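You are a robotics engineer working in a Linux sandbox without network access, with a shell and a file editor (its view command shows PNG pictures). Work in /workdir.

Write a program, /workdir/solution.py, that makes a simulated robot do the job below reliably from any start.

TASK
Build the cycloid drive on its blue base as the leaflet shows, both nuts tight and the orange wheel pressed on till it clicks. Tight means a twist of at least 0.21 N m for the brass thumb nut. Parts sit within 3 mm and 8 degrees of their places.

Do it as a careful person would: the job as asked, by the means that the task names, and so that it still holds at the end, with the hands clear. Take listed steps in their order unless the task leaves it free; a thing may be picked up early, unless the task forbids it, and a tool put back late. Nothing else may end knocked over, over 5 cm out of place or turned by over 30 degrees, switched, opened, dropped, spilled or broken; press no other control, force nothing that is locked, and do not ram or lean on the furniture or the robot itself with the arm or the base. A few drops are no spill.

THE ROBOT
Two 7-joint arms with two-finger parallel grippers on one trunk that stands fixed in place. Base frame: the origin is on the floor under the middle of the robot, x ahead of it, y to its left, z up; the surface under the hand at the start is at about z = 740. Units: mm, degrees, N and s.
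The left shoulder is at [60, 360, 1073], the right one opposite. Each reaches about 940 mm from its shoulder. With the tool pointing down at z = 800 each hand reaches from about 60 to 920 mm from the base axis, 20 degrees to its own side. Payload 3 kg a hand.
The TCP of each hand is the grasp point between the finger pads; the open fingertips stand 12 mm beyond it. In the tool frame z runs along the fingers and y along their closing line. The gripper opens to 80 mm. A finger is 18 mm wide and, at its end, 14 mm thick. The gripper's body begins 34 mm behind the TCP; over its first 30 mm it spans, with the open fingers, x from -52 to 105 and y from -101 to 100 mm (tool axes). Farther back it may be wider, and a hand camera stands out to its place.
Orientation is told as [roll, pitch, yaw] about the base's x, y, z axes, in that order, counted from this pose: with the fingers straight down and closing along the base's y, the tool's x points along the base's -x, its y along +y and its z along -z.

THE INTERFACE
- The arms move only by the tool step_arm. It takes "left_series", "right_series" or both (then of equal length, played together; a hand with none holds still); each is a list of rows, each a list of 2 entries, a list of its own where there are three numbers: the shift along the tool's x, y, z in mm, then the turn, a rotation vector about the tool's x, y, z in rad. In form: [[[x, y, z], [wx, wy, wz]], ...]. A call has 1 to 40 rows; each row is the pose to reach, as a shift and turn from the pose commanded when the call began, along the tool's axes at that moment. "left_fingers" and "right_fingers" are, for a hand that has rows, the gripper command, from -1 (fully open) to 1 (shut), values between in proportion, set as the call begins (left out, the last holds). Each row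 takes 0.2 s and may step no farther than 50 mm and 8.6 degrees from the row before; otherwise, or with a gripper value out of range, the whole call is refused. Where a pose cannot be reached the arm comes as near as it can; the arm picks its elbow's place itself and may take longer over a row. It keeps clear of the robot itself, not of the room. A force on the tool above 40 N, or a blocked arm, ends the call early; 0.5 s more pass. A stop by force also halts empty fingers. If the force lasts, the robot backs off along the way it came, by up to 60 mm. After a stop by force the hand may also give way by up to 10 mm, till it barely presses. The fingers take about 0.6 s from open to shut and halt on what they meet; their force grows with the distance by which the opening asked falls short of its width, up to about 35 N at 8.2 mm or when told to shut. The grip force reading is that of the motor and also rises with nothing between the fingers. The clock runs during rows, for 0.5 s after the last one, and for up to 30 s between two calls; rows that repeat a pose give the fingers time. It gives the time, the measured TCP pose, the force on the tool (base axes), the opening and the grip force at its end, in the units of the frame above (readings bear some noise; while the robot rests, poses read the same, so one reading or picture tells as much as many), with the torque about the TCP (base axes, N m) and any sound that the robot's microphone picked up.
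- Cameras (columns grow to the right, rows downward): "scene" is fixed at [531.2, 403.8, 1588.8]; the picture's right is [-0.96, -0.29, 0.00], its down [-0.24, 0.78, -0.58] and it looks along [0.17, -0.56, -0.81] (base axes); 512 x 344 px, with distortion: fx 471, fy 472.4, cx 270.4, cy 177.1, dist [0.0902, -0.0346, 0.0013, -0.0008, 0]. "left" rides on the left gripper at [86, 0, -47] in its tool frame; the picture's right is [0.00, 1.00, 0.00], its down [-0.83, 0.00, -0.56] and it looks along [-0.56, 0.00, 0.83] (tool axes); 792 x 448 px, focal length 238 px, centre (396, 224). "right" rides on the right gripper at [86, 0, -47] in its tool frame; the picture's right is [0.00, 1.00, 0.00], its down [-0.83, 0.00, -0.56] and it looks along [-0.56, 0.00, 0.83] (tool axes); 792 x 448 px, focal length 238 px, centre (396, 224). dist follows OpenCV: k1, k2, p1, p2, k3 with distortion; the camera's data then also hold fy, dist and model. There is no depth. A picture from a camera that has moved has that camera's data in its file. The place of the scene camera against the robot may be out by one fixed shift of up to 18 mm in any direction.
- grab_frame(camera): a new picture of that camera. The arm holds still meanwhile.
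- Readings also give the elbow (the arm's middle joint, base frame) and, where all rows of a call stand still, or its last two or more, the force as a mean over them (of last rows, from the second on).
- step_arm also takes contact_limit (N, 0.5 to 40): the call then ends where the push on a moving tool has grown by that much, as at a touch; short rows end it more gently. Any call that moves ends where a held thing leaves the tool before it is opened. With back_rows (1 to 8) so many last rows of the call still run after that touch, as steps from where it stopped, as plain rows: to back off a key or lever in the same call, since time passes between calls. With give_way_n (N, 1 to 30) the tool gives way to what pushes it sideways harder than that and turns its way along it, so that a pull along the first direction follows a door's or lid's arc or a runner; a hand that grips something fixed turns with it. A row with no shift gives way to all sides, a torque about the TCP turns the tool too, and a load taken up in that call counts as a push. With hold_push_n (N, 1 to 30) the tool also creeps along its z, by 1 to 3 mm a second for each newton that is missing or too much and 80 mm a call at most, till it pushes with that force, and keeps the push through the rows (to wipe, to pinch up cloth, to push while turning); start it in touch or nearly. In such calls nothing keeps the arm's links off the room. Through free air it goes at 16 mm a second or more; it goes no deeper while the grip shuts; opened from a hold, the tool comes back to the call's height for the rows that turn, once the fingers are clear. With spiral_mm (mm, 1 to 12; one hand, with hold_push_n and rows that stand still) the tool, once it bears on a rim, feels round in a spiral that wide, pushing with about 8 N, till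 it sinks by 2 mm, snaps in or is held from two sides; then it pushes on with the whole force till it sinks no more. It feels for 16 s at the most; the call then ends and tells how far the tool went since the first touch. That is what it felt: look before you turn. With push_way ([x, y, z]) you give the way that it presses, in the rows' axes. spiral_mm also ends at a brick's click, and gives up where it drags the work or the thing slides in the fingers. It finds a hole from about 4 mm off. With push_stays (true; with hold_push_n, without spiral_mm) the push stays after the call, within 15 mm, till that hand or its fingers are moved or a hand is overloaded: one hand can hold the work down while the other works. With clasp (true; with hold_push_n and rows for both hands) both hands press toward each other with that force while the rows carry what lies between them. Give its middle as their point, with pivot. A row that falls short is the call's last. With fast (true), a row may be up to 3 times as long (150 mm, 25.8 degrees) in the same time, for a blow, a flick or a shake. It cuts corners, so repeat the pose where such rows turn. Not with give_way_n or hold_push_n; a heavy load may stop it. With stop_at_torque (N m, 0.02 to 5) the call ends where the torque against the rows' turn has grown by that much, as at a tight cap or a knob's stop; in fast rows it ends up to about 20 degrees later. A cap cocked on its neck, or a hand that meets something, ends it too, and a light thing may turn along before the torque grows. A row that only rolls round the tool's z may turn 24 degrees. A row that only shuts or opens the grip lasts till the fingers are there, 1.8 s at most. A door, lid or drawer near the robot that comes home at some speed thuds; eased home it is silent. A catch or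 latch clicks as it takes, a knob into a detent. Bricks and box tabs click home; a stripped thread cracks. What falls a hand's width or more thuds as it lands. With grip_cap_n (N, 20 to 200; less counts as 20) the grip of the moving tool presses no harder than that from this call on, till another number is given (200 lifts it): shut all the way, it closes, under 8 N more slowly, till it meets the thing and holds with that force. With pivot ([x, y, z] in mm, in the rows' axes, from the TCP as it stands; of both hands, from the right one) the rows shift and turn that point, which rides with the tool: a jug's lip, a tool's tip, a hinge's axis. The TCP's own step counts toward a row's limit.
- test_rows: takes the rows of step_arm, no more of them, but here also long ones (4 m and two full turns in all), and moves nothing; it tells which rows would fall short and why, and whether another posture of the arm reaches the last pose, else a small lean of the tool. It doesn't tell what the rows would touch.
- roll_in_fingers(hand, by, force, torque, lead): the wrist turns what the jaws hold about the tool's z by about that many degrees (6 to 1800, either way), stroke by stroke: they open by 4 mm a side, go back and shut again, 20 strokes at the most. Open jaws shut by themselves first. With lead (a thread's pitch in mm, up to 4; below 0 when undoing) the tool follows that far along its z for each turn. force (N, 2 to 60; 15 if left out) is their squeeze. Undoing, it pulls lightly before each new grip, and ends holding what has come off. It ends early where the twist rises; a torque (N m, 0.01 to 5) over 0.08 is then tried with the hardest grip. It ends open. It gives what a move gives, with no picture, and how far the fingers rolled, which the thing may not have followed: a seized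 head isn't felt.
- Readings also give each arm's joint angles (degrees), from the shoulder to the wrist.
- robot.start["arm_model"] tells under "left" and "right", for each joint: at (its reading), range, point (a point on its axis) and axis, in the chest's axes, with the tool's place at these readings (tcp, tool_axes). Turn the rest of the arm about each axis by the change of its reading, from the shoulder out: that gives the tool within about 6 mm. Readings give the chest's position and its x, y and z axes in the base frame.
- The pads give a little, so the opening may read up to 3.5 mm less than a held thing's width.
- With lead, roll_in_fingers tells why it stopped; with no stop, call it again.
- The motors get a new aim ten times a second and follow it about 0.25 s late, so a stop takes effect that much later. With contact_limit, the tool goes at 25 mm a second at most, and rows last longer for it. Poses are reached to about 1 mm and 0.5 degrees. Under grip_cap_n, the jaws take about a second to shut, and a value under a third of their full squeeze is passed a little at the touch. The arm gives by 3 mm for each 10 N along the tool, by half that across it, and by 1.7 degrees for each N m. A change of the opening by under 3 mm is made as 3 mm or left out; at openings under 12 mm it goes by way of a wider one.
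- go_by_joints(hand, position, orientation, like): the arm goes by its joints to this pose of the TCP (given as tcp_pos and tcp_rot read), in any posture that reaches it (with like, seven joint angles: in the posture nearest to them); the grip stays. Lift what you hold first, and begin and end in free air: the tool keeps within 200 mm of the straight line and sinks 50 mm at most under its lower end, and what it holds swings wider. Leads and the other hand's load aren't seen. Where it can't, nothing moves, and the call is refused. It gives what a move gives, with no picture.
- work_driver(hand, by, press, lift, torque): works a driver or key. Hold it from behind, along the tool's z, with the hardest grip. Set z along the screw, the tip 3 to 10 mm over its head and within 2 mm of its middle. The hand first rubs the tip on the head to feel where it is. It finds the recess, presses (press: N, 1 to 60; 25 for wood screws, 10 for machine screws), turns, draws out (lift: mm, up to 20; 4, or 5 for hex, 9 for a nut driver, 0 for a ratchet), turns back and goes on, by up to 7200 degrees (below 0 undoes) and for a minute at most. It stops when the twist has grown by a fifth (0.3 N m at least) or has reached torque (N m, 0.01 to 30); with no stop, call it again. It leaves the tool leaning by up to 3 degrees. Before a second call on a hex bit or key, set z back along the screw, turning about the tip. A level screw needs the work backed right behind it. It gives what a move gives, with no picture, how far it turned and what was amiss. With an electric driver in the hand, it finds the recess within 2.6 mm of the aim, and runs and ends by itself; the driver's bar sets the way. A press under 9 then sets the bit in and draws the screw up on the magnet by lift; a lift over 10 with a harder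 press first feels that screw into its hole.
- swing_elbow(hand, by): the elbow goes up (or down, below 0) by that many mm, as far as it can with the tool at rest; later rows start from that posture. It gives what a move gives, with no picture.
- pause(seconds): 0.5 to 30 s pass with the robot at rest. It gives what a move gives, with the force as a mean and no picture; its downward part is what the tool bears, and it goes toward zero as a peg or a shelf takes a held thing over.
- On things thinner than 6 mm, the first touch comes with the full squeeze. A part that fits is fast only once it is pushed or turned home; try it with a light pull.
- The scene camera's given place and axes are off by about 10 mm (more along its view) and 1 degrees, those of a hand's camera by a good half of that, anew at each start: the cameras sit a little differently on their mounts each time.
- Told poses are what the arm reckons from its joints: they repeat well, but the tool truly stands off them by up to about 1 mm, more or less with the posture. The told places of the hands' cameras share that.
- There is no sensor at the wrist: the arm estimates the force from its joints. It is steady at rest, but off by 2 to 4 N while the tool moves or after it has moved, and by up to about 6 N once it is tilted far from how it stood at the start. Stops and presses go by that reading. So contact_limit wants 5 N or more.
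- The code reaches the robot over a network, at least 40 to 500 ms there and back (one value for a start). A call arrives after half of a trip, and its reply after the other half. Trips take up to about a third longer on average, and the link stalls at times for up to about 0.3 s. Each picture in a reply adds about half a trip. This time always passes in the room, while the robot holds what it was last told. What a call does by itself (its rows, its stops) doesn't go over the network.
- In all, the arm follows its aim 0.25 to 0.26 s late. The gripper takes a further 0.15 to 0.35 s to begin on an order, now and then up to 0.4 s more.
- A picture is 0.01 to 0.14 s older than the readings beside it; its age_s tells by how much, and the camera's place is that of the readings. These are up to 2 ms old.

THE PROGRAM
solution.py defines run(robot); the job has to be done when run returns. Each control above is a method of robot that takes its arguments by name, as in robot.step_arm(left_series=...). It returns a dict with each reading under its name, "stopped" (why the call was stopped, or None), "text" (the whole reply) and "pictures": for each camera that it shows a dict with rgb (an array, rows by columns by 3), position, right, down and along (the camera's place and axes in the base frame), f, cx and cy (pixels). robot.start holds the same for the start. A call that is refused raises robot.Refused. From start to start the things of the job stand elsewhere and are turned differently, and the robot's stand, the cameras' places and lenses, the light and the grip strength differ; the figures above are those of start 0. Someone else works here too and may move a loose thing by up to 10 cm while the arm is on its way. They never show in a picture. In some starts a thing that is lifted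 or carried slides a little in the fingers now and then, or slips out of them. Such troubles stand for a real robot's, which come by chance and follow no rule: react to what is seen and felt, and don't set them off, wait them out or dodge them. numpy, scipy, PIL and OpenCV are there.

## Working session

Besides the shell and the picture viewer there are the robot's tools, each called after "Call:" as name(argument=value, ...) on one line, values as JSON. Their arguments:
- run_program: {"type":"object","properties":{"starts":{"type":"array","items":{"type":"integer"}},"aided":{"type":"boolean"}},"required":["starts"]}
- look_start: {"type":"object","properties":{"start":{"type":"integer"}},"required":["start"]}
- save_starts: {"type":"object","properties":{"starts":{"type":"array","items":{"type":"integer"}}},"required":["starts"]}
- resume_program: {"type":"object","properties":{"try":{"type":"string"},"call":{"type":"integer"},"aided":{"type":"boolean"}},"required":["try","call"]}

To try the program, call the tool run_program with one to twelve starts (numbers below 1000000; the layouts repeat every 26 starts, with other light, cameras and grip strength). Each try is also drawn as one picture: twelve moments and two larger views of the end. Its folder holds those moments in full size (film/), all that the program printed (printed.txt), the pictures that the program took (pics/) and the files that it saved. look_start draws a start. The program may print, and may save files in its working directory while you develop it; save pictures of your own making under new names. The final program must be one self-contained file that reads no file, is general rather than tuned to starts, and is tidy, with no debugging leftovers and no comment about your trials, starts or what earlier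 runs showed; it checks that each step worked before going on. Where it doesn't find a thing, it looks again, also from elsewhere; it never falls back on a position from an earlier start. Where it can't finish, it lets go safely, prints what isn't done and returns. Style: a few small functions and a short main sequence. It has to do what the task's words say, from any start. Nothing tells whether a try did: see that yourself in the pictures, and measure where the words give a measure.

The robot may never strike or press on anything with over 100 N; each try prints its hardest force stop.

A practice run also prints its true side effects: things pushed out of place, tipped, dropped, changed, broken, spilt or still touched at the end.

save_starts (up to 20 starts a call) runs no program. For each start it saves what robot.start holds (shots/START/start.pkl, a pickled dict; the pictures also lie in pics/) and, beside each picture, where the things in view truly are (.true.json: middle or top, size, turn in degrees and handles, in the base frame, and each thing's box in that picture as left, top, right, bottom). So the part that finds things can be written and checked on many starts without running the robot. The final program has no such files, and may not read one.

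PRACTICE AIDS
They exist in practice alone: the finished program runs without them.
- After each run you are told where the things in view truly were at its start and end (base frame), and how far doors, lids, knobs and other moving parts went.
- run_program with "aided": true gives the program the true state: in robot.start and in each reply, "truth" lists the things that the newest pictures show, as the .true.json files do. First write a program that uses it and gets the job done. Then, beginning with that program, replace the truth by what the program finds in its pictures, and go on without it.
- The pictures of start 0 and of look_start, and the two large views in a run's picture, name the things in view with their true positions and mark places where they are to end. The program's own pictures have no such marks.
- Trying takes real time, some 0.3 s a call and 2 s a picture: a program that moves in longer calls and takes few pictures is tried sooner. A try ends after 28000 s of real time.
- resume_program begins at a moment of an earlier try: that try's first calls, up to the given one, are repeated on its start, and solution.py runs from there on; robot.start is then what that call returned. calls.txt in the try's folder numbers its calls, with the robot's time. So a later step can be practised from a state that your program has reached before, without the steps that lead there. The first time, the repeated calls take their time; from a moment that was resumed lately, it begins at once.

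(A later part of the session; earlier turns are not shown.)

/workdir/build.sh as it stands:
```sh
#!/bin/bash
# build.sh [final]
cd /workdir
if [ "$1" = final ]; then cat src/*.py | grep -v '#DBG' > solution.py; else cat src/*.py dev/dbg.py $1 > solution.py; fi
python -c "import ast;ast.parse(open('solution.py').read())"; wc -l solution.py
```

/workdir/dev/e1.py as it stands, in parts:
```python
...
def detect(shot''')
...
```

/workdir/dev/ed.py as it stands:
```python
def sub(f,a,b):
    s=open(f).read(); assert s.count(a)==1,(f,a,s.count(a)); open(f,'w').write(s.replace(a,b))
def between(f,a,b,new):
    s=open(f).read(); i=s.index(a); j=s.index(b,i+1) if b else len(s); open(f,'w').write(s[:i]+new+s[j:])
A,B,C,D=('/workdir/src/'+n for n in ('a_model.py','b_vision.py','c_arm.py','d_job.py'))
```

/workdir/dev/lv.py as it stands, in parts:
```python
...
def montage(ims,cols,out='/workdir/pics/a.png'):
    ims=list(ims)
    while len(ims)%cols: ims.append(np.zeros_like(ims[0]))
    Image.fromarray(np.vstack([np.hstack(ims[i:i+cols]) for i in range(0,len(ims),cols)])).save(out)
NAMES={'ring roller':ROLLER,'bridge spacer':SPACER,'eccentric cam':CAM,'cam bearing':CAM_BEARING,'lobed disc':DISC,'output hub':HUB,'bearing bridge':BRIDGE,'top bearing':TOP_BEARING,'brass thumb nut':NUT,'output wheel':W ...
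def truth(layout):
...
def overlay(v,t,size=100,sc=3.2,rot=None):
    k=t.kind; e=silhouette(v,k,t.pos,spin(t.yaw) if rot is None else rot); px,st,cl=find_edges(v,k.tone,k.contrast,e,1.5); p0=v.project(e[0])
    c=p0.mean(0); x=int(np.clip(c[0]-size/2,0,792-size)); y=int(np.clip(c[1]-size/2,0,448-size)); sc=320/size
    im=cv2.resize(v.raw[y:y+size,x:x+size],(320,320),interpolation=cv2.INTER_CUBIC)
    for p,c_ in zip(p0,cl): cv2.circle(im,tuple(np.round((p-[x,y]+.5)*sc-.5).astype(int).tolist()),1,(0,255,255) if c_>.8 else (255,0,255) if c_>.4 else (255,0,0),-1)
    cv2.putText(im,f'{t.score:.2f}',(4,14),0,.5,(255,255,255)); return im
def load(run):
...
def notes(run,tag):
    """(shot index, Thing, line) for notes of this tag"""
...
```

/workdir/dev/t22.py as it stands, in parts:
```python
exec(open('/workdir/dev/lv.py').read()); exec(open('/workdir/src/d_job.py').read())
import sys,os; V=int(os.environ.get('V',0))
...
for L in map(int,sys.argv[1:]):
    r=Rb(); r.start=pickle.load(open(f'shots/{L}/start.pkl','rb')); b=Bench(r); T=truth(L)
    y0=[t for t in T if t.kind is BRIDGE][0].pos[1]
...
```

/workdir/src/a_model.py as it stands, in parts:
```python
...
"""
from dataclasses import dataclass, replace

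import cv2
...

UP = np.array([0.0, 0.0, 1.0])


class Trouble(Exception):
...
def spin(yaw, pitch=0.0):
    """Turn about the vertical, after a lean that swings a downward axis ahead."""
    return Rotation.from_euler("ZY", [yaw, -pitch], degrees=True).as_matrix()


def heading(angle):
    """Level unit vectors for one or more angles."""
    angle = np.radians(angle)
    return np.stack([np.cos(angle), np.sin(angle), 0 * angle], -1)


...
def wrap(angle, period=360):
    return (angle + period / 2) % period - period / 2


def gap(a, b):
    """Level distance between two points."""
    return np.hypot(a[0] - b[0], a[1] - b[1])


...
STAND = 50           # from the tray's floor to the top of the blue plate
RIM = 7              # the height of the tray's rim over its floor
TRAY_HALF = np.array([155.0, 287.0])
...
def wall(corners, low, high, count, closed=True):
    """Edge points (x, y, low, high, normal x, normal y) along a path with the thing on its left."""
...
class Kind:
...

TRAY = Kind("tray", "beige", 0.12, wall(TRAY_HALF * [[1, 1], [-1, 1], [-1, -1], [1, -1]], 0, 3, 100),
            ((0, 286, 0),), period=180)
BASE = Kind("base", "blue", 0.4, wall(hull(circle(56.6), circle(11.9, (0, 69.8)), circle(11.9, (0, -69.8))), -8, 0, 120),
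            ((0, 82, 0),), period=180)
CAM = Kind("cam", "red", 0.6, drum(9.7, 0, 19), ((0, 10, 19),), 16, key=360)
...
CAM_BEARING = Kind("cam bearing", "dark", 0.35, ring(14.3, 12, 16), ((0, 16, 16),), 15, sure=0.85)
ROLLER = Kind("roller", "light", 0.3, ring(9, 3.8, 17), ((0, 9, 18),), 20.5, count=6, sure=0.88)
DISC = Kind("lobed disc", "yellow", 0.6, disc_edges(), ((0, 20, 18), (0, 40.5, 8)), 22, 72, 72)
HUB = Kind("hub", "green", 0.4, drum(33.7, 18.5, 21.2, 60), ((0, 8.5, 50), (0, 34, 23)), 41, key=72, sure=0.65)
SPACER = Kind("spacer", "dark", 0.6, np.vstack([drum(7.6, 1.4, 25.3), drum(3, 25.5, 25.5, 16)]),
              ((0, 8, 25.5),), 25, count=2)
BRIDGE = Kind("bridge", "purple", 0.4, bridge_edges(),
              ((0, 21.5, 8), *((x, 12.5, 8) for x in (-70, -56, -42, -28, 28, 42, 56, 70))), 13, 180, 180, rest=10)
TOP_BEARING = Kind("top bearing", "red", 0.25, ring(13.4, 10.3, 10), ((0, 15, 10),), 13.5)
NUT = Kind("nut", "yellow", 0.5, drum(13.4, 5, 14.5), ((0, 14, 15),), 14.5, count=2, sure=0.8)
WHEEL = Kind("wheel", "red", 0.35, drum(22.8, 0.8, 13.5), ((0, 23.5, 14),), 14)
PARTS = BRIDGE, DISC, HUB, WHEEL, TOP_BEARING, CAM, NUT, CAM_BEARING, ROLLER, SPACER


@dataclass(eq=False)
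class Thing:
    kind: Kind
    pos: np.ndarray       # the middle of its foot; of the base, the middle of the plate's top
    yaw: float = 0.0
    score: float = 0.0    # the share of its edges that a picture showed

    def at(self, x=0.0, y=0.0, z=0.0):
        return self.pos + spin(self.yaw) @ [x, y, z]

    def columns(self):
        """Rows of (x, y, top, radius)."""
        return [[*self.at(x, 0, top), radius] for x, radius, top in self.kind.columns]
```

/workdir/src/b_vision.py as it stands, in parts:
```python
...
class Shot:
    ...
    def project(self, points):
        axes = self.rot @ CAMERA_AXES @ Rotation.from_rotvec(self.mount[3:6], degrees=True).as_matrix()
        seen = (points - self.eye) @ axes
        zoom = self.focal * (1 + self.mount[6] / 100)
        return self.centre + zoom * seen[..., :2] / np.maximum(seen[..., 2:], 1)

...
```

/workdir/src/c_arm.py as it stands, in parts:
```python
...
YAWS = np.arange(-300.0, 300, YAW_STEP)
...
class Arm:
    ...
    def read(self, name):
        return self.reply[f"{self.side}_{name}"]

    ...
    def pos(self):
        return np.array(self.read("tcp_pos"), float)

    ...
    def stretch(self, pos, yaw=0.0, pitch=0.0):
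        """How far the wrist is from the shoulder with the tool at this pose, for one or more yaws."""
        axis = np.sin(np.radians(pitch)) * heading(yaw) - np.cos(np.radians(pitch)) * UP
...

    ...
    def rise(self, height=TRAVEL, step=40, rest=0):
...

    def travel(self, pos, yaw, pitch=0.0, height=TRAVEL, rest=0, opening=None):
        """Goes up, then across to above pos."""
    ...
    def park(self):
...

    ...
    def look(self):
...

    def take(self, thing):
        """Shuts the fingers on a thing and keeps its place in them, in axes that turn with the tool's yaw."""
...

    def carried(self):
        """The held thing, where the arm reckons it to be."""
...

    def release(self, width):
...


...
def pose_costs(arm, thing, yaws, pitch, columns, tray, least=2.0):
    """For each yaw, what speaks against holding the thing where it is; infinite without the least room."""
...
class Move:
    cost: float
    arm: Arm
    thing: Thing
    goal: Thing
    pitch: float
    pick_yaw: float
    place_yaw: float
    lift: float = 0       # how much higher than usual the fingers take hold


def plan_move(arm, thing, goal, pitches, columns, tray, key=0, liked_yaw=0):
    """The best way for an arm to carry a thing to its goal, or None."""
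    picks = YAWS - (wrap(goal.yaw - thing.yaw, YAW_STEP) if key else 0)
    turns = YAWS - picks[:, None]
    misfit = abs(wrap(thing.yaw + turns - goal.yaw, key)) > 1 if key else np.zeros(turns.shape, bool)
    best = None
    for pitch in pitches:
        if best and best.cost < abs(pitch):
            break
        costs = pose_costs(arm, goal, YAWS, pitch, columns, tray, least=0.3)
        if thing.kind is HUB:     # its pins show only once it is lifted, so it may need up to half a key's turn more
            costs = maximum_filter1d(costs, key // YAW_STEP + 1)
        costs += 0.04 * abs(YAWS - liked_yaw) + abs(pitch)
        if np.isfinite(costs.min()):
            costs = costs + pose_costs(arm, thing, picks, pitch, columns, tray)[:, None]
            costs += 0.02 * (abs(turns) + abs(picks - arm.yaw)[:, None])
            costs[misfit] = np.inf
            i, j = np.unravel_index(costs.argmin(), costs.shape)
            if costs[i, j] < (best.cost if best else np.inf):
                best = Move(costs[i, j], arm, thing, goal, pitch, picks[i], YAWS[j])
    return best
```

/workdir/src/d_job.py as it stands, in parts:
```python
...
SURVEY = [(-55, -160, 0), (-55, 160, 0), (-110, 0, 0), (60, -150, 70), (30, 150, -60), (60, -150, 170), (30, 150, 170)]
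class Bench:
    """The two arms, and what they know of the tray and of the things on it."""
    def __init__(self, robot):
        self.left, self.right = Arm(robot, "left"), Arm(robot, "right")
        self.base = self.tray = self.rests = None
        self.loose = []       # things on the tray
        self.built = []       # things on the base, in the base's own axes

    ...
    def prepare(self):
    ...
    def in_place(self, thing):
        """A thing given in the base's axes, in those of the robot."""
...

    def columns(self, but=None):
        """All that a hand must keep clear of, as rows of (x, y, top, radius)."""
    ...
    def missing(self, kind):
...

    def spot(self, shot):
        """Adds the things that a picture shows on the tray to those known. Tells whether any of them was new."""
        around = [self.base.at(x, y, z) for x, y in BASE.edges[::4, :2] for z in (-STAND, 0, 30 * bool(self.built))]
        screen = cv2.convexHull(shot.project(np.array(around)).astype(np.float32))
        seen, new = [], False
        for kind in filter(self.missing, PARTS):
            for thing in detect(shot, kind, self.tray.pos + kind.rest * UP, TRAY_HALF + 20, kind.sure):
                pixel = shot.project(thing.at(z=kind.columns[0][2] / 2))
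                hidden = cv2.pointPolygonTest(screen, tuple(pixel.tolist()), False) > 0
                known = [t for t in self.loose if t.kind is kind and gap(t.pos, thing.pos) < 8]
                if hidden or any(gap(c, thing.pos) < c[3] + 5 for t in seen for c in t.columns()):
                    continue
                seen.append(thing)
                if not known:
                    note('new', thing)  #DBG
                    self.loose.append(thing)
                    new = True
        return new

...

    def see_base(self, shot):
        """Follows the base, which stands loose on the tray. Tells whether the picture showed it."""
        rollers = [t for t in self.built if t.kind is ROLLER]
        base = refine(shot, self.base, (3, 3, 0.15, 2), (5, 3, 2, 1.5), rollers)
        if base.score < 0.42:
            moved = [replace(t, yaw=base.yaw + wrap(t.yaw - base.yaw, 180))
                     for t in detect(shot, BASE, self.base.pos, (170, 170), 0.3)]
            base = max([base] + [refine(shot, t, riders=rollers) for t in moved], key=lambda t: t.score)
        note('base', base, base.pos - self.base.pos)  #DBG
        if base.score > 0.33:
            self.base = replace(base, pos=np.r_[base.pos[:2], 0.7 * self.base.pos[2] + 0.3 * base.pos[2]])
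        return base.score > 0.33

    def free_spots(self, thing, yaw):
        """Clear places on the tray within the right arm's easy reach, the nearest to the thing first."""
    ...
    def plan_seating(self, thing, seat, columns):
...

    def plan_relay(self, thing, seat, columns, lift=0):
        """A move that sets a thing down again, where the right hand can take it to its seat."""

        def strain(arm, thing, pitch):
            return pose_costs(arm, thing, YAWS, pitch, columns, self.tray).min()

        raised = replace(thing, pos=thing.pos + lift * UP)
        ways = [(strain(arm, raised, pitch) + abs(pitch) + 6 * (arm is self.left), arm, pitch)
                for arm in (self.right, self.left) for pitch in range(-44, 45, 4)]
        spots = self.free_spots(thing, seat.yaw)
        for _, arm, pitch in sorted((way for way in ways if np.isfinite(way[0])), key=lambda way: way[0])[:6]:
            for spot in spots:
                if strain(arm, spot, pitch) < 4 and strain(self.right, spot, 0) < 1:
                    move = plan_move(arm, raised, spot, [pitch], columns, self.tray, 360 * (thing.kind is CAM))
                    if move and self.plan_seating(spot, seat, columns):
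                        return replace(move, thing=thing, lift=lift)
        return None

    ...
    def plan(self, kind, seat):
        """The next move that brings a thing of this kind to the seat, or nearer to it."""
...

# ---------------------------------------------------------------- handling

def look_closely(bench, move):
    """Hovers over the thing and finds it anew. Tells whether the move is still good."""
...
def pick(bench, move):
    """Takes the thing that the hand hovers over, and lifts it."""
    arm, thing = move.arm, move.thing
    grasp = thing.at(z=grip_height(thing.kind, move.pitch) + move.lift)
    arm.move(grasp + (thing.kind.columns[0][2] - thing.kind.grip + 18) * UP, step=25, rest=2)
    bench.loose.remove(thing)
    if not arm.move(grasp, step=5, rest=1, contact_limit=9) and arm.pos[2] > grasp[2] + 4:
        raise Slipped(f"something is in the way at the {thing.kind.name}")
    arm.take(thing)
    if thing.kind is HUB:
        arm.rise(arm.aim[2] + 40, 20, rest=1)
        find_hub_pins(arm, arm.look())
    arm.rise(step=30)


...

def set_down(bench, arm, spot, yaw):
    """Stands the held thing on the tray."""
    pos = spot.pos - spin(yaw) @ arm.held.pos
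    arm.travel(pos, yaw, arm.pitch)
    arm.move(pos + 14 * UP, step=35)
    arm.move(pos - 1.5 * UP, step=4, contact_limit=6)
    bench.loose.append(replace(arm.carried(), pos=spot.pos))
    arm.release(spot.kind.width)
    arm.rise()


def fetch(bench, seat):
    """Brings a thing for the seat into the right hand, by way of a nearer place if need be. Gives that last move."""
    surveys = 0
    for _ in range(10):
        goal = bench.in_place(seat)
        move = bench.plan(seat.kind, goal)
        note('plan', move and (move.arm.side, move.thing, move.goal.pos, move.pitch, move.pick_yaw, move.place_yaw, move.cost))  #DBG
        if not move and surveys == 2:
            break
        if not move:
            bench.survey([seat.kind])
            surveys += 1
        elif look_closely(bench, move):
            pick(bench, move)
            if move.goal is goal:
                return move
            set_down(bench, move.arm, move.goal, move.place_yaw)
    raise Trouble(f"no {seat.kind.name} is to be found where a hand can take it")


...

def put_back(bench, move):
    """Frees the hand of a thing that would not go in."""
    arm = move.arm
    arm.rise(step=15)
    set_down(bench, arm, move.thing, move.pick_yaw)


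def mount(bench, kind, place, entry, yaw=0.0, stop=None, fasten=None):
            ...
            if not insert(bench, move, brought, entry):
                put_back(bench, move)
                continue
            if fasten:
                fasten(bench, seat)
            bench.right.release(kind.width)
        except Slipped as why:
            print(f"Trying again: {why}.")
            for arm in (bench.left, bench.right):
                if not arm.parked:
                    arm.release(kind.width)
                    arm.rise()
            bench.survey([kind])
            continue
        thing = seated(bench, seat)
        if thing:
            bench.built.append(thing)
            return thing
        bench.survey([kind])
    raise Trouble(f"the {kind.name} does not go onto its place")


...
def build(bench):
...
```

View /workdir/pics/a.png

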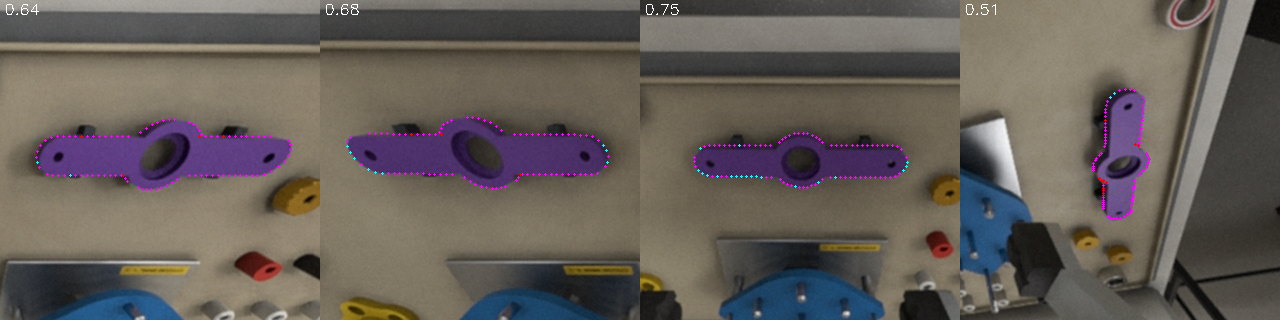

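```bash
cd /workdir; grep -B2 "left the tool" runs/01*/log.txt runs/02[12]*/log.txt | cut -c1-330; cat runs/022_start48/printed.txt | head; sed -n 328,334p runs/022_start48/calls.txt
```

```text
runs/016_start0/log.txt-341 543.6 r pick 4 {'contact': 9} [599.8, -241.8, 758.6] [0.2, 0.0, -0.2] F [1.2, -0.5, -0.3] Tz 0.08 o 39.7 0.1 
runs/016_start0/log.txt-342 544.6 r take 1 {'fingers': 1.0} [599.9, -241.8, 758.5] [0.2, 0.0, -0.2] F [1.4, -0.5, -0.4] Tz 0.08 o 29.1 35.4 
runs/016_start0/log.txt:343 546.1 r rise 5  [599.5, -242.3, 882.3] [0.2, 0.0, -0.2] F [1.9, 0.7, -1.5] Tz -0.1 o 0.0 26.8 ['stopped in row 5 (right hand): the held thing left the tool; the commanded pose is now the measured one']
--
runs/022_start48/log.txt-329 507.6 r pick 5 {'contact': 9} [629.1, 50.6, 760.8] [-0.1, 0.0, 0.0] F [-1.4, 0.6, 0.9] Tz -0.04 o 38.1 0.1 
runs/022_start48/log.txt-330 508.9 r take 1 {'fingers': 1.0} [629.1, 50.5, 760.9] [-0.1, 0.0, 0.0] F [-1.5, 0.7, 1.3] Tz -0.01 o 26.9 30.9 
runs/022_start48/log.txt:331 510.2 r rise 5  [629.0, 49.9, 854.7] [-0.1, 0.1, 0.0] F [-0.7, -0.3, -0.9] Tz -0.17 o 0.0 23.9 ['stopped in row 4 (right hand): the held thing left the tool; the commanded pose is now the measured one']
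Trying again: the fingers did not shut on the roller.
Trying again: the nut left the fingers.
The nut bore a twist of 0.34 N m.
The nut bore a twist of 0.30 N m.
The drive is built.
328 505.9 s step_arm
329 507.6 s step_arm
330 508.9 s step_arm
331 510.2 s step_arm
332 511.5 s step_arm
333 512.5 s step_arm
334 514.8 s step_arm
```

```bash
cd /workdir; cat > dev/t37.py <<'E'
exec(open('/workdir/dev/lv.py').read())
for f in sorted(glob.glob('runs/01[5-7]*/shots.pkl')+glob.glob('runs/02[2-9]*/shots.pkl')):
    S=pickle.load(open(f,'rb')); run=f.split('/')[1]; log=open(f'runs/{run}/log.txt').read()
    goals=[np.array(m.split(),float) for m in re.findall(r'# plan .*> \[([^\]]*)\]',log)]
    seen=[]
    for i,d in enumerate(S):
        for x in d['truth'] or []:
            if x['name'] in NAMES and x['centre'][2]<775:
                if not any(n==x['name'] and gap(c,x['centre'])<12 for n,c in seen):
                    old=[c for n,c in seen if n==x['name']]
                    if i>6 and old and not any(gap(g,x['centre'])<10 for g in goals):
                        c=min(old,key=lambda c:gap(c,x['centre'])); y0=round(goals[0][1]/25)*25
                        print(run,i,x['name'],np.array(c[:2])-[0,y0],'->',np.array(x['centre'][:2])-[0,y0],round(gap(c,x['centre'])),x['tilt'])
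                    seen.append((x['name'],x['centre']))
E
python dev/t37.py
```

```text
016_start0 27 ring roller [723. 148.] -> [637. 238.] 124 0
016_start0 60 top bearing [ 600. -116.] -> [608. -70.] 47 180
016_start3 40 output hub [ 717. -200.] -> [ 641. -143.] 95 0
016_start4 34 ring roller [793. 240.] -> [813. 221.] 28 0
016_start4 35 ring roller [793. 240.] -> [779. 256.] 21 0
016_start8 16 ring roller [793. 136.] -> [746. 137.] 47 0
016_start8 17 ring roller [746. 137.] -> [727. 114.] 30 0
017_start11 11 cam bearing [635. 235.] -> [680. 206.] 54 0
017_start13 12 eccentric cam [735. 136.] -> [693. 179.] 60 1
017_start13 13 eccentric cam [693. 179.] -> [678. 192.] 20 0
017_start14 30 ring roller [793. 188.] -> [776. 184.] 17 0
017_start19 20 ring roller [793. 136.] -> [793. 154.] 18 0
017_start2 14 ring roller [793. 136.] -> [726. 150.] 68 0
017_start21 30 ring roller [793. 240.] -> [762. 233.] 32 0
017_start7 16 ring roller [793. 136.] -> [807. 140.] 15 0
022_start32 7 eccentric cam [735. 136.] -> [668. 175.] 78 0
022_start37 38 lobed disc [ 818. -201.] -> [ 838. -153.] 52 0
022_start38 14 ring roller [793. 136.] -> [713. 114.] 83 0
022_start51 7 eccentric cam [735. 136.] -> [681. 165.] 61 0
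```

```bash
cd /workdir; cat > dev/t38.py <<'E'
exec(open('/workdir/dev/lv.py').read()); exec(open('/workdir/src/d_job.py').read())
import sys,os,copy
from multiprocessing import Pool
note=lambda *a:None
class Rb: pass
WP={11:(608,-415),12:(611,-408),14:(612,-422)}
def setup(L):
    r=Rb(); r.start=pickle.load(open(f'shots/{L}/start.pkl','rb')); b=Bench(r); T=truth(L)
    y0=[t for t in T if t.kind is BRIDGE][0].pos[1]
    T=[t for t in T if t.kind in (DISC,HUB,TOP_BEARING)]
    for k,ps in ((ROLLER,[(x,y) for x in (793,845) for y in (136,188,240)]),(CAM,[(735,136)]),(SPACER,[(735,188),(735,240)]),(CAM_BEARING,[(635,235)]),(NUT,[(630,175),(670,125)]),(BRIDGE,[(640,0)])):
        T+=[Thing(k,np.array([x,y0+y,746.+k.rest]),90.*(k is BRIDGE)) for x,y in ps]
    b.rests=replace(T[-1],pos=T[-1].pos-8*UP)
    T.append(Thing(WHEEL,np.array([*WP.get(L,(635.,y0-230)),746.])))
    b.loose=T; b.base=Thing(BASE,np.array([789.2,y0-1,796.])); b.tray=Thing(TRAY,np.array([734.2,y0-1,746.])); b.prepare=lambda:None
    return b,y0
def one(L):
    rng=np.random.default_rng(L); b,y0=setup(L); out=[]
    def mount(bench,kind,place,entry,yaw=0.,stop=None,fasten=None):
        seat=Thing(kind,np.array(place,float),yaw); br=seat if stop is None else replace(seat,pos=np.r_[seat.pos[:2],stop]); goal=b.in_place(br)
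        m=b.plan(kind,goal); t=m.thing; p0=t.pos.copy(); keep=list(b.loose)
        b.loose=[u for u in b.loose if u.kind is not kind or u is t] if kind.count-b.missing(kind)>=kind.count-2 else b.loose
        cols=np.array([c for u in keep if u is not t for c in u.columns()]+b.rests.columns()); n=0
        for _ in range(300):
            p=p0+rng.uniform(40,100)*heading(rng.uniform(0,360)); q=p-b.tray.pos; s=p-b.base.pos
            if kind is BRIDGE or (abs(q[:2])>TRAY_HALF-5-kind.radius).any() or (abs(s[0])<68+kind.radius and abs(s[1])<88+kind.radius) or (np.hypot(*(cols[:,:2]-p[:2]).T)-cols[:,3]).min()<kind.radius+MARGIN: continue
            t.pos=p; mm=b.plan(kind,goal); out.append((L,kind.name,bool(mm),(p[:2]-[0,y0]).round().tolist(),y0)); n+=1
            if n==N: break
        t.pos=p0; b.loose=keep; b.loose.remove(t); b.built.append(seat); return seat
    globals()['mount']=mount; build(b); return out
MARGIN=float(os.environ.get('M',12)); N=int(os.environ.get('N',4))
if __name__=='__main__':
    with Pool(2) as p: R=sum(p.map(one,list(map(int,sys.argv[1:]))),[])
    for k in PARTS:
        a=[r for r in R if r[1]==k.name]; print(k.name,sum(r[2] for r in a),len(a),[(r[0],r[3]) for r in a if not r[2]][:12])
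E
time OMP_NUM_THREADS=1 python dev/t38.py 1 7 0 22 2 4 6 11 14 17 24 8 13 19
```

```text
bridge 0 0 []
lobed disc 56 56 []
hub 56 56 []
wheel 56 56 []
top bearing 56 56 []
cam 54 56 [(1, [802.0, 98.0]), (4, [812.0, 107.0])]
nut 112 112 []
cam bearing 56 56 []
roller 327 336 [(22, [871.0, 135.0]), (2, [874.0, 265.0]), (2, [873.0, 178.0]), (4, [862.0, 112.0]), (6, [865.0, 97.0]), (17, [871.0, 266.0]), (24, [867.0, 264.0]), (19, [848.0, 270.0]), (19, [873.0, 270.0])]
spacer 112 112 []
real	1m35.315s
user	2m56.688s
sys	0m6.372s
```

```bash
cd /workdir; cat > dev/t39.py <<'E'
exec(open('/workdir/dev/lv.py').read())
def fallen(kind):
    _, radius, length = kind.columns[0]
    edges = wall(np.array([[1, 1], [-1, 1], [-1, -1], [1, -1]]) * [length / 2, radius - 0.2], 0, 0, 48)
    bulge = np.sqrt(np.maximum(radius ** 2 - edges[:, 1] ** 2, 0.1 * radius ** 2))
    edges[:, 2], edges[:, 3] = radius - bulge, radius + bulge
    return Kind(f"fallen {kind.name}", kind.tone, kind.contrast, edges, ((0, radius, 2*radius),), 13.5, 180)
F={'ring roller':fallen(ROLLER),'bridge spacer':fallen(SPACER)}
ims=[]
for run in ('020_start0','020_start8','020_start11'):
    S=load(run); l=notes(run,'kit')[0][2]; tray=np.array(re.findall(r'<tray \[([^\]]*)\]',l)[0].split(),float)
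    T={(x['name'],*x['centre'][:2]):x for d in S.S[-7:] for x in d['truth'] if x['name'] in F and 60<x['tilt']<120}
    print(run,[(x['name'],x['centre'],x['yaw'],x['size']) for x in T.values()])
    for i in range(len(S)-7,len(S)):
        v=S[i]
        for name,k in F.items():
            d=detect(v,k,tray,TRAY_HALF+20,.55)
            ok=lambda t:any(x['name']==name and gap(x['centre'],t.pos)<8 for x in T.values())
            print(' ',i,name[-6:],' '.join(f"{'*' if ok(t) else ''}{t.pos[:2].round().astype(int).tolist()}y{wrap(t.yaw,180):.0f}s{t.score:.2f}" for t in d))
            ims+=[overlay(v,t,50)[::2,::2] for t in d if ok(t)]
montage(ims[:32],8)
E
python dev/t39.py
```

```text
020_start0 [('ring roller', [802.0, 20.0, 755.0], -163.0, [18.0, 17.0, 18.0]), ('bridge spacer', [763.0, 21.0, 754.0], -43.0, [16.0, 15.0, 26.0])]
  41 roller [902, -410]y-12s0.60
  41 spacer [920, -150]y22s0.62
  42 roller *[804, 20]y-75s0.84 [904, -47]y-1s0.64 [856, 9]y-8s0.57
  42 spacer *[763, 20]y47s0.98 [738, 115]y30s0.81 [732, -188]y30s0.56
  43 roller [850, 119]y39s0.62 [790, 61]y-53s0.56 [916, -278]y68s0.56
  43 spacer [738, 119]y51s0.88 *[761, 20]y44s0.78 [860, 10]y18s0.57
  44 roller [797, 139]y-5s0.73 [565, 129]y-88s0.71 [574, -192]y-85s0.59 [743, -136]y2s0.58
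  44 spacer [733, 131]y-86s0.89
  45 roller *[802, 20]y-73s0.69
  45 spacer *[764, 19]y47s0.90 [632, -424]y-6s0.57
  46 roller [581, -248]y-89s0.65 [836, -56]y-1s0.57
  46 spacer [733, 117]y-70s0.90 [594, -93]y-28s0.56
  47 roller *[802, 19]y-74s0.72 [838, -51]y90s0.60
  47 spacer *[763, 20]y47s0.83 [733, 115]y-42s0.81 [549, -371]y52s0.69 [653, -79]y88s0.69 [653, -177]y90s0.63 [653, -97]y-89s0.59
020_start8 [('ring roller', [780.0, -73.0, 755.0], -149.0, [18.0, 17.0, 18.0]), ('ring roller', [786.0, -101.0, 755.0], -55.0, [18.0, 17.0, 18.0])]
  36 roller [867, -133]y-42s0.65
  36 spacer [746, -134]y64s0.69 [734, -39]y71s0.59 [889, -299]y19s0.57
  37 roller *[781, -74]y-62s0.84
  37 spacer [737, -35]y31s0.81 [753, -133]y-4s0.77 [888, 20]y21s0.58
  38 roller *[783, -71]y-54s0.83 [764, -139]y-61s0.66 [862, -144]y-86s0.55
  38 spacer [753, -127]y36s0.92 [739, -31]y51s0.85 [831, -141]y23s0.56
  39 roller [795, -6]y-8s0.73
  39 spacer [735, -26]y-86s0.90 [747, -113]y-88s0.66
  40 roller *[786, -102]y35s0.90 *[780, -74]y-59s0.85 [742, -200]y-0s0.71 [847, -530]y-77s0.67 [754, -200]y6s0.63 [825, -532]y-72s0.57
  40 spacer [747, -130]y-76s0.60
  41 roller [837, -206]y-1s0.61
  41 spacer [734, -33]y-70s0.87 [743, -122]y-66s0.83 [699, -590]y0s0.58 [723, -590]y0s0.57 [799, -590]y0s0.57
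  42 roller *[781, -75]y-58s0.69 [838, -347]y0s0.59
  42 spacer [734, -34]y-42s0.81 [652, -227]y88s0.68 [742, -131]y-7s0.66 [652, -322]y90s0.60 [652, -246]y-89s0.58
020_start11 [('ring roller', [795.0, -35.0, 755.0], 179.0, [18.0, 17.0, 18.0])]
  41 roller [869, -31]y-42s0.71 [897, -462]y-8s0.59 [918, -130]y33s0.58
  41 spacer [744, 0]y66s0.80 [920, -198]y18s0.59
  42 roller *[796, -34]y88s0.84 [869, -319]y40s0.66 [866, -41]y-20s0.58
  42 spacer [740, 68]y29s0.81 [744, -6]y-0s0.79 [919, 122]y17s0.62 [726, -345]y-9s0.56
  43 roller 
  43 spacer [747, -2]y39s0.81 [743, 75]y50s0.79 [732, 62]y51s0.71 [863, -38]y17s0.63
  44 roller [798, 95]y-8s0.71 [574, -240]y-86s0.63 [575, -336]y-87s0.56
  44 spacer [733, 87]y-86s0.85
  45 roller *[794, -33]y-90s0.69 [606, -420]y1s0.57 [754, -99]y8s0.55
  45 spacer 
  46 roller [789, 75]y-86s0.60
  46 spacer [732, 69]y-71s0.81 [737, -2]y-62s0.63 [810, -488]y0s0.57 [795, -488]y1s0.57 [732, -489]y1s0.57 [680, -489]y0s0.55 [833, -488]y0s0.55
  47 roller *[795, -35]y89s0.96 [609, 83]y-82s0.61 [579, 117]y-82s0.59 [838, -98]y-1s0.58
  47 spacer [732, 67]y-43s0.81 [741, -7]y-20s0.73 [551, -417]y50s0.67 [652, -121]y89s0.56 [652, -216]y-89s0.56
```

View /workdir/pics/a.png

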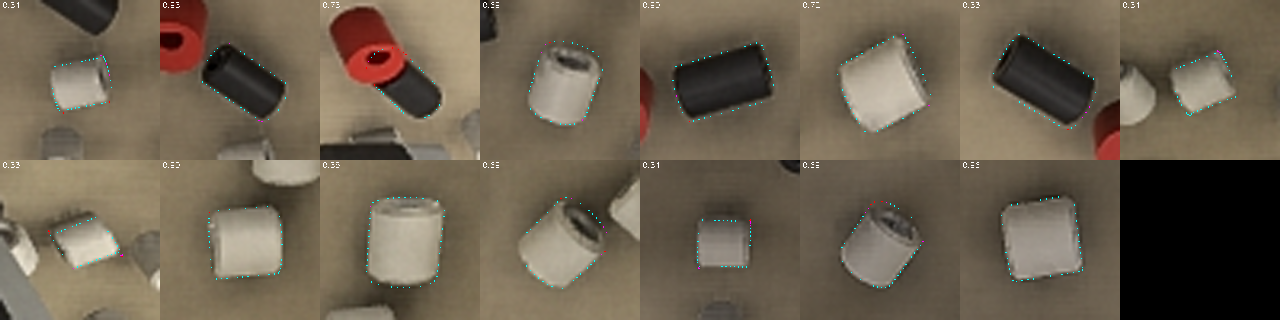

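```bash
cd /workdir; cat > dev/e1.py <<'E'
exec(open('dev/ed.py').read())
sub(A,'''BRIDGE = Kind("bridge", "purple", 0.4,''','''BRIDGE = Kind("bridge", "purple", 0.3,''')
sub(A,'''DISC = Kind("lobed disc", "yellow", 0.6,''','''DISC = Kind("lobed disc", "yellow", 0.5,''')
sub(A,'''PARTS = BRIDGE, DISC, HUB, WHEEL, TOP_BEARING, CAM, NUT, CAM_BEARING, ROLLER, SPACER
''','''PARTS = BRIDGE, DISC, HUB, WHEEL, TOP_BEARING, CAM, NUT, CAM_BEARING, ROLLER, SPACER


def fallen(kind):
    """The same part lying on its side, with its axis along x."""
    _, radius, length = kind.columns[0]
    edges = wall(CORNERS * [length / 2, radius - 0.2], 0, 0, 48)
    bulge = np.sqrt(np.maximum(radius ** 2 - edges[:, 1] ** 2, 0.1 * radius ** 2))
    edges[:, 2], edges[:, 3] = radius - bulge, radius + bulge
    return Kind(f"fallen {kind.name}", kind.tone, kind.contrast, edges, ((0, radius, 2 * radius),), 14.5, 180, sure=0.83)


FALLEN = {kind: fallen(kind) for kind in (CAM, ROLLER, SPACER)}
''')
sub(A,"wall(TRAY_HALF * [[1, 1], [-1, 1], [-1, -1], [1, -1]], 0, 3, 100),\n            ((0, 286, 0),), period=180)","wall(CORNERS * TRAY_HALF, 0, 3, 100), ((0, 286, 0),), period=180)")
sub(A,"UP = np.array([0.0, 0.0, 1.0])\n","UP = np.array([0.0, 0.0, 1.0])\nCORNERS = np.array([[1, 1], [-1, 1], [-1, -1], [1, -1]])\n")
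sub(C,"""take hold
""","""take hold
    tip: float = 0        # the change of pitch on the way, which stands a fallen thing up


def grasp_yaws(thing):
    return wrap(thing.yaw, 180) + 180 * np.arange(-2, 3) if thing.kind in FALLEN.values() else YAWS
""")
sub(C,"key=0, liked_yaw=0):","key=0, liked_yaw=0, tip=0):")
sub(C,"picks = YAWS - (","picks = grasp_yaws(thing) - (")
sub(C,"costs = pose_costs(arm, goal, YAWS, pitch, columns, tray, least=0.3)","costs = pose_costs(arm, replace(goal, kind=thing.kind), YAWS, pitch + tip, columns, tray, least=0.3)")
sub(C,"picks[i], YAWS[j])","picks[i], YAWS[j], tip=tip)")
between(D,"    def spot(self, shot):","    def see_base(",'''    def on_tray(self, shot, kind, least):
        """The things of a kind that a picture shows on the tray, save those that would lie behind the base."""
        around = [self.base.at(x, y, z) for x, y in BASE.edges[::4, :2] for z in (-STAND, 0, 30 * bool(self.built))]
        screen = cv2.convexHull(shot.project(np.array(around)).astype(np.float32))
        things = detect(shot, kind, self.tray.pos + kind.rest * UP, TRAY_HALF + 20, least)
        pixels = [tuple(shot.project(t.at(z=kind.columns[0][2] / 2)).tolist()) for t in things]
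        return [t for t, pixel in zip(things, pixels) if cv2.pointPolygonTest(screen, pixel, False) <= 0]

    def spot(self, shot):
        """Adds the things that a picture shows on the tray to those known. Tells whether any of them was new."""
        seen = []
        for kind in filter(self.missing, PARTS):
            for thing in self.on_tray(shot, kind, kind.sure):
                if not thing.overlaps(seen):
                    seen.append(thing)
        new = [t for t in seen if not any(u.kind is t.kind and gap(u.pos, t.pos) < 8 for u in self.loose)]
        note('new', *new) if new else None  #DBG
        self.loose += new
        return bool(new)

    def spot_faint(self, shots, kind):
        """Adds the things of a kind, fallen or not, that no one picture shows plainly but on which several agree."""
        for form in filter(None, (FALLEN.get(kind), kind)):
            found = [t for shot in shots for t in self.on_tray(shot, form, form.sure - 0.15)]
            for thing in sorted(found, key=lambda t: -t.score):
                alike = [t for t in found if gap(t.pos, thing.pos) < 4 and abs(wrap(t.yaw - thing.yaw, form.period or 1)) < 8]
                if self.unseen(kind) and len(alike) > 1 and not thing.overlaps(self.loose):
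                    note('faint', thing)  #DBG
                    self.loose.append(thing)

    def unseen(self, kind):
        return sum(t.kind in (kind, FALLEN.get(kind)) for t in self.loose) < self.missing(kind)

    def survey(self, kinds):
        """Looks the tray over anew, from as many sides as it takes to find all things of these kinds."""
        arm = self.arm(self.right)
        self.loose, shots = [], []
        for x, y, yaw in SURVEY:
            arm.travel(self.tray.at(x, y), yaw, rest=2, opening=80)
            shots.append(arm.look())
            self.spot(shots[-1])
            if len(shots) > 1 and not any(map(self.unseen, kinds)):
                return
        for kind in filter(self.unseen, kinds):
            self.spot_faint(shots, kind)

''')
sub(A,'''for x, radius, top in self.kind.columns]
''','''for x, radius, top in self.kind.columns]

    def overlaps(self, others):
        return any(gap(column, self.pos) < column[3] + 5 for other in others for column in other.columns())
''')
between(D,"    def plan_relay(","# ---------------------------------------------------------------- handling",'''    def plan_relay(self, thing, seat, columns, lift=0, tip=0):
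        """A move that sets a thing down again, where the right hand can take it to its seat."""

        def strain(arm, thing, pitch, yaws=YAWS):
            return pose_costs(arm, thing, yaws, pitch, columns, self.tray).min()

        raised = replace(thing, pos=thing.pos + lift * UP)
        ways = [(strain(arm, raised, pitch, grasp_yaws(thing)) + abs(pitch) + 6 * (arm is self.left), arm, pitch)
                for arm in (self.right, self.left) for pitch in range(-44, 45, 4) if abs(pitch + tip) <= 44]
        spots = self.free_spots(thing, seat.yaw)
        for _, arm, pitch in sorted((way for way in ways if np.isfinite(way[0])), key=lambda way: way[0])[:6]:
            for spot in spots:
                if strain(arm, spot, pitch + tip) < 4 and strain(self.right, spot, 0) < 1:
                    standing = replace(spot, kind=seat.kind)
                    move = plan_move(arm, raised, standing if tip else spot, [pitch], columns, self.tray,
                                     key=360 * (thing.kind is CAM), tip=tip)
                    if move and self.plan_seating(standing, seat, columns):
                        return replace(move, thing=thing, lift=lift)
        return None

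    def plan(self, seat):
        """The next move that brings a thing to the seat, or nearer to it."""
        kind, relay = seat.kind, self.plan_relay
        over_rim = partial(relay, lift=max(RIM + 14.5 - kind.grip, 0))
        for form, planners in ((kind, (self.plan_seating, relay, over_rim)),
                               (FALLEN.get(kind), (partial(relay, tip=72), partial(relay, tip=-72), relay))):
            things = sorted((t for t in self.loose if t.kind is form), key=lambda t: self.right.stretch(t.pos))
            for planner, thing in product(planners, things):
                move = planner(thing, seat, self.columns(thing))
                if move:
                    return move
        return None


''')
sub(A,"from dataclasses import dataclass, replace\n","from contextlib import suppress\nfrom dataclasses import dataclass, replace\nfrom functools import partial\nfrom itertools import product\n")
sub(D,"bench.plan(seat.kind, goal)","bench.plan(goal)")
sub(D,"move.place_yaw, move.cost))","move.place_yaw, move.cost, move.lift, move.tip))")
between(D,"def set_down(","def fetch(",'''def set_down(bench, arm, spot, yaw, pitch):
    """Stands the held thing on the tray."""
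    pos = spot.pos - spin(yaw) @ arm.held.pos
    arm.travel(pos, yaw, pitch)
    arm.move(pos + 14 * UP, step=35)
    arm.move(pos - 1.5 * UP, step=4, contact_limit=6)
    bench.loose.append(replace(arm.carried(), kind=spot.kind, pos=spot.pos))
    arm.release(spot.kind.width)
    arm.rise()


def put_back(bench):
    """Takes the held thing back to where it came from."""
    move = bench.last_pick
    move.arm.rise(step=15)
    set_down(bench, move.arm, move.thing, move.pick_yaw, move.pitch)


''')
sub(D,"set_down(bench, move.arm, move.goal, move.place_yaw)","set_down(bench, move.arm, move.goal, move.place_yaw, move.pitch + move.tip)")
between(D,"def put_back(bench, move):","def mount(","")
sub(D,"put_back(bench, move)","put_back(bench)")
sub(D,"    arm.take(thing)\n","    arm.take(thing)\n    bench.last_pick = move\n")
sub(D,"self.base = self.tray = self.rests = None","self.base = self.tray = self.rests = self.last_pick = None")
sub(D,"""    for arm in (bench.left, bench.right):
        arm.park()
""","""    for arm in (bench.left, bench.right):
        with suppress(Trouble, Slipped, robot.Refused):
            if arm.held:
                put_back(bench)
        with suppress(Trouble, Slipped, robot.Refused):
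            arm.park()
""")
E
python dev/e1.py; sed -i 's/b.plan(kind,goal)/b.plan(goal)/g' dev/t22.py dev/t38.py; ./build.sh; python dev/t22.py 11 7
cat > dev/t40.py <<'E'
exec(open('/workdir/dev/t38.py').read().split('def one')[0])
note=lambda *a:print('   ',*[(x.kind.name,x.pos.round().tolist(),round(x.yaw),round(float(x.score),2)) if isinstance(x,Thing) else x for x in a]) if a[0]=='faint' else None
for L in (0,8,11,14):
    run=f'020_start{L}'; b,y0=setup(L); S=load(run); l=notes(run,'kit')[0]; b.base=l[1]; b.tray.pos=np.array(re.findall(r'<tray \[([^\]]*)\]',l[2])[0].split(),float)
    b.loose=[]; shots=[S[i] for i in range(len(S)-7,len(S))]
    for v in shots: b.spot(v)
    print(L,[(k.name,sum(t.kind is k for t in b.loose)) for k in PARTS if sum(t.kind is k for t in b.loose)!=k.count])
    for k in filter(b.unseen,PARTS): b.spot_faint(shots,k)
    for t in [t for t in b.loose if t.kind in FALLEN.values()]:
        k=[k for k in FALLEN if FALLEN[k] is t.kind][0]; keep=b.loose; b.loose=[u for u in keep if u is t or u.kind not in (k,t.kind,CAM,CAM_BEARING)]
        t0=time.time(); m=b.plan(b.in_place(Thing(k,np.array([-46.,0,0])))); print(m and (m.arm.side,m.pitch,m.tip,m.pick_yaw,m.place_yaw,m.goal.pos,m.goal.kind.name),time.time()-t0); b.loose=keep
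E
python dev/t40.py
```

```text
1157 solution.py
11 -175.0 3 cam(0|1) cam(0|3) rol(8|10) rol(16|22) >l(-4|10) rol(0|3) >r(-24|33) rol(0|4) >r(-28|45) rol(0|3) >l(-16|41) rol(0|1) lob(-8|20) hub(0|1) spa(0|5) spa(8|13) bri(0|5) top(0|5) nut(0|2) nut(0|0) whe(0|2)
7 -75.0 4 cam(8|9) cam(0|3) >l(-4|12) rol(8|15) >l(0|1) rol(8|20) >l(24|27) rol(0|8) >l(0|1) rol(0|2) >l(-12|29) rol(0|2) >l(8|14) rol(0|1) lob(-8|22) hub(0|1) spa(16|21) >l(0|1) spa(0|3) bri(0|5) top(0|5) nut(0|2) nut(8|10) whe(0|1)
0 [('hub', 0), ('roller', 5), ('spacer', 1)]
    faint ('hub', [752.0, -202.0, 745.0], 0, 0.58)
    faint ('fallen roller', [804.0, 20.0, 745.0], -75, 0.84)
    faint ('fallen spacer', [763.0, 20.0, 745.0], 47, 0.98)
('left', 28, -72, np.float64(-75.14593161212272), np.float64(72.0), array([740.  , -14.39, 745.32]), 'roller') 0.10800695419311523
('left', 0, 0, np.float64(46.97747429166688), np.float64(-16.0), array([739.  ,   0.61, 745.32]), 'fallen spacer') 0.19363808631896973
8 [('roller', 4)]
    faint ('fallen roller', [780.0, -74.0, 746.0], -59, 0.85)
('right', 0, 0, np.float64(-58.567765228719274), np.float64(-44.0), array([772.31, -68.44, 746.09]), 'fallen roller') 0.5641541481018066
11 [('roller', 5)]
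    faint ('fallen roller', [795.0, -35.0, 746.0], -91, 0.96)
None 0.0976552963256836
14 []
```

```bash
cd /workdir; cat > dev/t41.py <<'E'
exec(open('/workdir/dev/t38.py').read().split('def one')[0])
rng=np.random.default_rng(0)
b,y0=setup(11); t=Thing(FALLEN[ROLLER],np.array([795,-35,746.]),-91); b.loose=[u for u in b.loose if u.kind not in (ROLLER,CAM,CAM_BEARING)]+[t]
for arm in (b.right,b.left):
    for p in range(-44,45,8): print(arm.side,p,pose_costs(arm,t,grasp_yaws(t),p,b.columns(t),b.tray),arm.stretch(t.pos+16*UP,grasp_yaws(t),p).round())
for L in (11,7,0,8):
  b,y0=setup(L); base=[u for u in b.loose if u.kind not in (ROLLER,CAM,CAM_BEARING)]; out=[]
  for _ in range(30):
    t=Thing(FALLEN[ROLLER],np.array([rng.uniform(690,860),y0+rng.uniform(110,265),746.]),rng.uniform(-90,90))
    if any(gap(c,t.pos)<c[3]+12 for u in base for c in u.columns()): continue
    b.loose=base+[t]; m=b.plan(b.in_place(Thing(ROLLER,np.array([-46.,0,0]))))
    out.append(f'{m.arm.side[0]}{m.tip}' if m else f'X{(t.pos[:2]-[0,y0]).round().astype(int).tolist()}{t.yaw:.0f}')
  print(L,y0,' '.join(out))
E
python dev/t41.py
```

```text
right -44 [inf inf inf inf inf] [804. 689. 804. 689. 804.]
right -36 [inf inf inf inf inf] [787. 691. 787. 691. 787.]
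right -28 [inf inf inf inf inf] [771. 695. 771. 695. 771.]
right -20 [inf inf inf inf inf] [756. 701. 756. 701. 756.]
right -12 [inf inf inf inf inf] [742. 708. 742. 708. 742.]
right -4 [inf inf inf inf inf] [729. 718. 729. 718. 729.]
right 4 [inf inf inf inf inf] [718. 729. 718. 729. 718.]
right 12 [inf inf inf inf inf] [708. 742. 708. 742. 708.]
right 20 [inf inf inf inf inf] [701. 756. 701. 756. 701.]
right 28 [inf inf inf inf inf] [695. 771. 695. 771. 695.]
right 36 [inf inf inf inf inf] [691. 787. 691. 787. 691.]
right 44 [inf inf inf inf inf] [689. 804. 689. 804. 689.]
left -44 [inf inf inf inf inf] [714. 839. 714. 839. 714.]
left -36 [inf inf inf inf inf] [717. 822. 717. 822. 717.]
left -28 [inf inf inf inf inf] [722. 805. 722. 805. 722.]
left -20 [inf inf inf inf inf] [728. 789. 728. 789. 728.]
left -12 [inf inf inf inf inf] [737. 774. 737. 774. 737.]
left -4 [inf inf inf inf inf] [748. 760. 748. 760. 748.]
left 4 [inf inf inf inf inf] [760. 748. 760. 748. 760.]
left 12 [inf inf inf inf inf] [774. 737. 774. 737. 774.]
left 20 [inf inf inf inf inf] [789. 728. 789. 728. 789.]
left 28 [inf inf inf inf inf] [805. 722. 805. 722. 805.]
left 36 [inf inf inf inf inf] [822. 717. 822. 717. 822.]
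left 44 [inf inf inf inf inf] [839. 714. 839. 714. 839.]
11 -175.0 l-72 r0 X[793, 223]8 X[849, 236]-90 X[836, 115]41 X[711, 214]26 l-72 X[857, 216]27 l-72 l0 X[773, 248]78 r-72 r0 X[704, 239]52 r0 X[825, 146]-81 r0 r0 X[708, 208]77 X[765, 258]-0 X[762, 206]89 r72 r-72 X[760, 224]38 X[848, 128]41
7 -75.0 X[848, 260]-87 X[837, 262]82 X[715, 261]70 l0 X[826, 253]-42 l72 X[697, 223]21 l72 X[819, 189]77 X[701, 240]-78 l0 l-72 l0 X[760, 237]23 l0 l0 X[759, 251]-82 X[830, 174]59 r-72 l0 X[850, 130]66 r-72 X[773, 261]50 l72 l0 X[859, 159]-57 X[840, 236]30 X[853, 253]45
0 -125.0 l-72 l0 X[757, 251]11 X[788, 140]5 l-72 X[787, 111]49 X[856, 201]-32 X[722, 214]-55 l0 l-72 X[720, 170]-79 X[813, 124]-19 X[838, 183]74 X[820, 252]-67 X[703, 121]66 l0 r-72 l0 r-72 X[827, 186]88 X[721, 259]54 X[772, 236]19 l0 l72 X[859, 231]-3 X[762, 246]-74 l72 X[752, 175]7 X[709, 173]-90
8 -275.0 X[817, 242]-65 r-72 X[833, 176]86 X[856, 188]46 X[845, 184]65 r0 r72 r-72 X[762, 201]-68 r-72 X[842, 200]-83 r-72 r-72 r0 r0 X[712, 223]-40 X[772, 249]-75 r72 r0 X[850, 141]2 X[694, 135]69 r0 X[785, 112]38 X[812, 210]20 r-72 r0 X[716, 201]35 r0 r72
```

```bash
cd /workdir; cat > dev/e1.py <<'E'
exec(open('dev/ed.py').read())
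between(C,"def grasp_yaws(","def plan_move(",'''def grasp_yaws(thing, tip):
    """A fallen thing is taken about square to its axis; a roller that is only moved may be taken by its ends too."""
    if thing.kind not in FALLEN.values():
        return YAWS
    return YAWS[abs(wrap(YAWS - thing.yaw, 90 if thing.kind is FALLEN[ROLLER] and not tip else 180)) < 14]


''')
sub(C,"grasp_yaws(thing) - (","grasp_yaws(thing, tip) - (")
sub(D,"grasp_yaws(thing))","grasp_yaws(thing, tip))")
E
python dev/e1.py; sed -i '3,5d' dev/t41.py; python dev/t41.py
```

```text
11 -175.0 l-72 l72 l0 X[849, 236]-90 l0 X[711, 214]26 l-72 X[857, 216]27 l-72 l0 r-72 r-72 r72 X[704, 239]52 r-72 r0 r0 r0 r0 l0 r-72 r72 r-72 l0 r0
7 -75.0 X[848, 260]-87 X[837, 262]82 X[715, 261]70 l0 l0 l72 l0 l72 l0 X[701, 240]-78 l-72 l-72 l0 X[760, 237]23 l-72 l0 X[759, 251]-82 l72 r-72 r-72 X[850, 130]66 l-72 X[773, 261]50 l72 l0 l0 l72 X[853, 253]45
0 -125.0 l-72 l0 X[757, 251]11 l0 l-72 r0 X[856, 201]-32 X[722, 214]-55 r-72 r-72 r0 r72 l0 l0 r0 l0 r-72 l0 r-72 l0 X[721, 259]54 l0 l0 l72 X[859, 231]-3 X[762, 246]-74 l72 X[752, 175]7 r0
8 -275.0 X[817, 242]-65 r-72 r0 r72 r0 r-72 r72 r-72 r0 r-72 r0 r-72 r-72 r0 r72 r0 X[772, 249]-75 r72 r72 r0 r0 r0 r0 r72 r-72 r0 r0 r-72 r72
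```

```bash
cd /workdir; cat > dev/x4.py <<'E'

def build(bench):
    global plan_move
    bench.prepare(); pm = plan_move; rng = np.random.default_rng(int(abs(bench.base.pos[0] * 1000)))
    NM = {CAM: 'eccentric cam', ROLLER: 'ring roller', SPACER: 'bridge spacer'}
    def tell(tag, kind): note(tag, kind.name, [(x['centre'], x['tilt'], x['yaw']) for x in _N[1] if x['name'] == NM[kind] and (x['tilt'] > 5)])
    for kind in (CAM, SPACER, ROLLER):
        seat = bench.in_place(Thing(kind, np.array([-46., 0, 0])))
        for tip in (0, 0, 72, -72, 72, -72):
            t = min((t for t in bench.loose if t.kind is kind), key=lambda t: bench.right.stretch(t.pos)); liked = rng.uniform(-90, 150)
            plan_move = lambda *a, **k: pm(*a, **{**k, 'liked_yaw': liked, 'key': 0}) if k else pm(*a)
            move = bench.plan_relay(t, seat, bench.columns(t), tip=72) or bench.plan_relay(t, seat, bench.columns(t), tip=-72) or bench.plan_relay(t, seat, bench.columns(t))
            plan_move = pm
            if move and look_closely(bench, move):
                pick(bench, move); set_down(bench, move.arm, move.goal, move.place_yaw, move.pitch + move.tip)
                if move.tip: break
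        for _ in range(4):
            bench.survey([kind]); tell('STATE', kind)
            f = [t for t in bench.loose if t.kind is FALLEN[kind]]
            if not f: break
            c = bench.columns(f[0]); move = bench.plan_relay(f[0], seat, c, tip=72) or bench.plan_relay(f[0], seat, c, tip=-72) or bench.plan_relay(f[0], seat, c)
            note('plan', move and (move.arm.side, move.thing, move.goal.pos, move.pitch, move.pick_yaw, move.place_yaw, move.cost, move.lift, move.tip))
            if not move: break
            try:
                if look_closely(bench, move):
                    pick(bench, move); set_down(bench, move.arm, move.goal, move.place_yaw, move.pitch + move.tip)
            except Slipped as why:
                note('SLIPPED', why); move.arm.release(kind.width); move.arm.rise()
E
./build.sh dev/x4.py
```

```text
1188 solution.py
```

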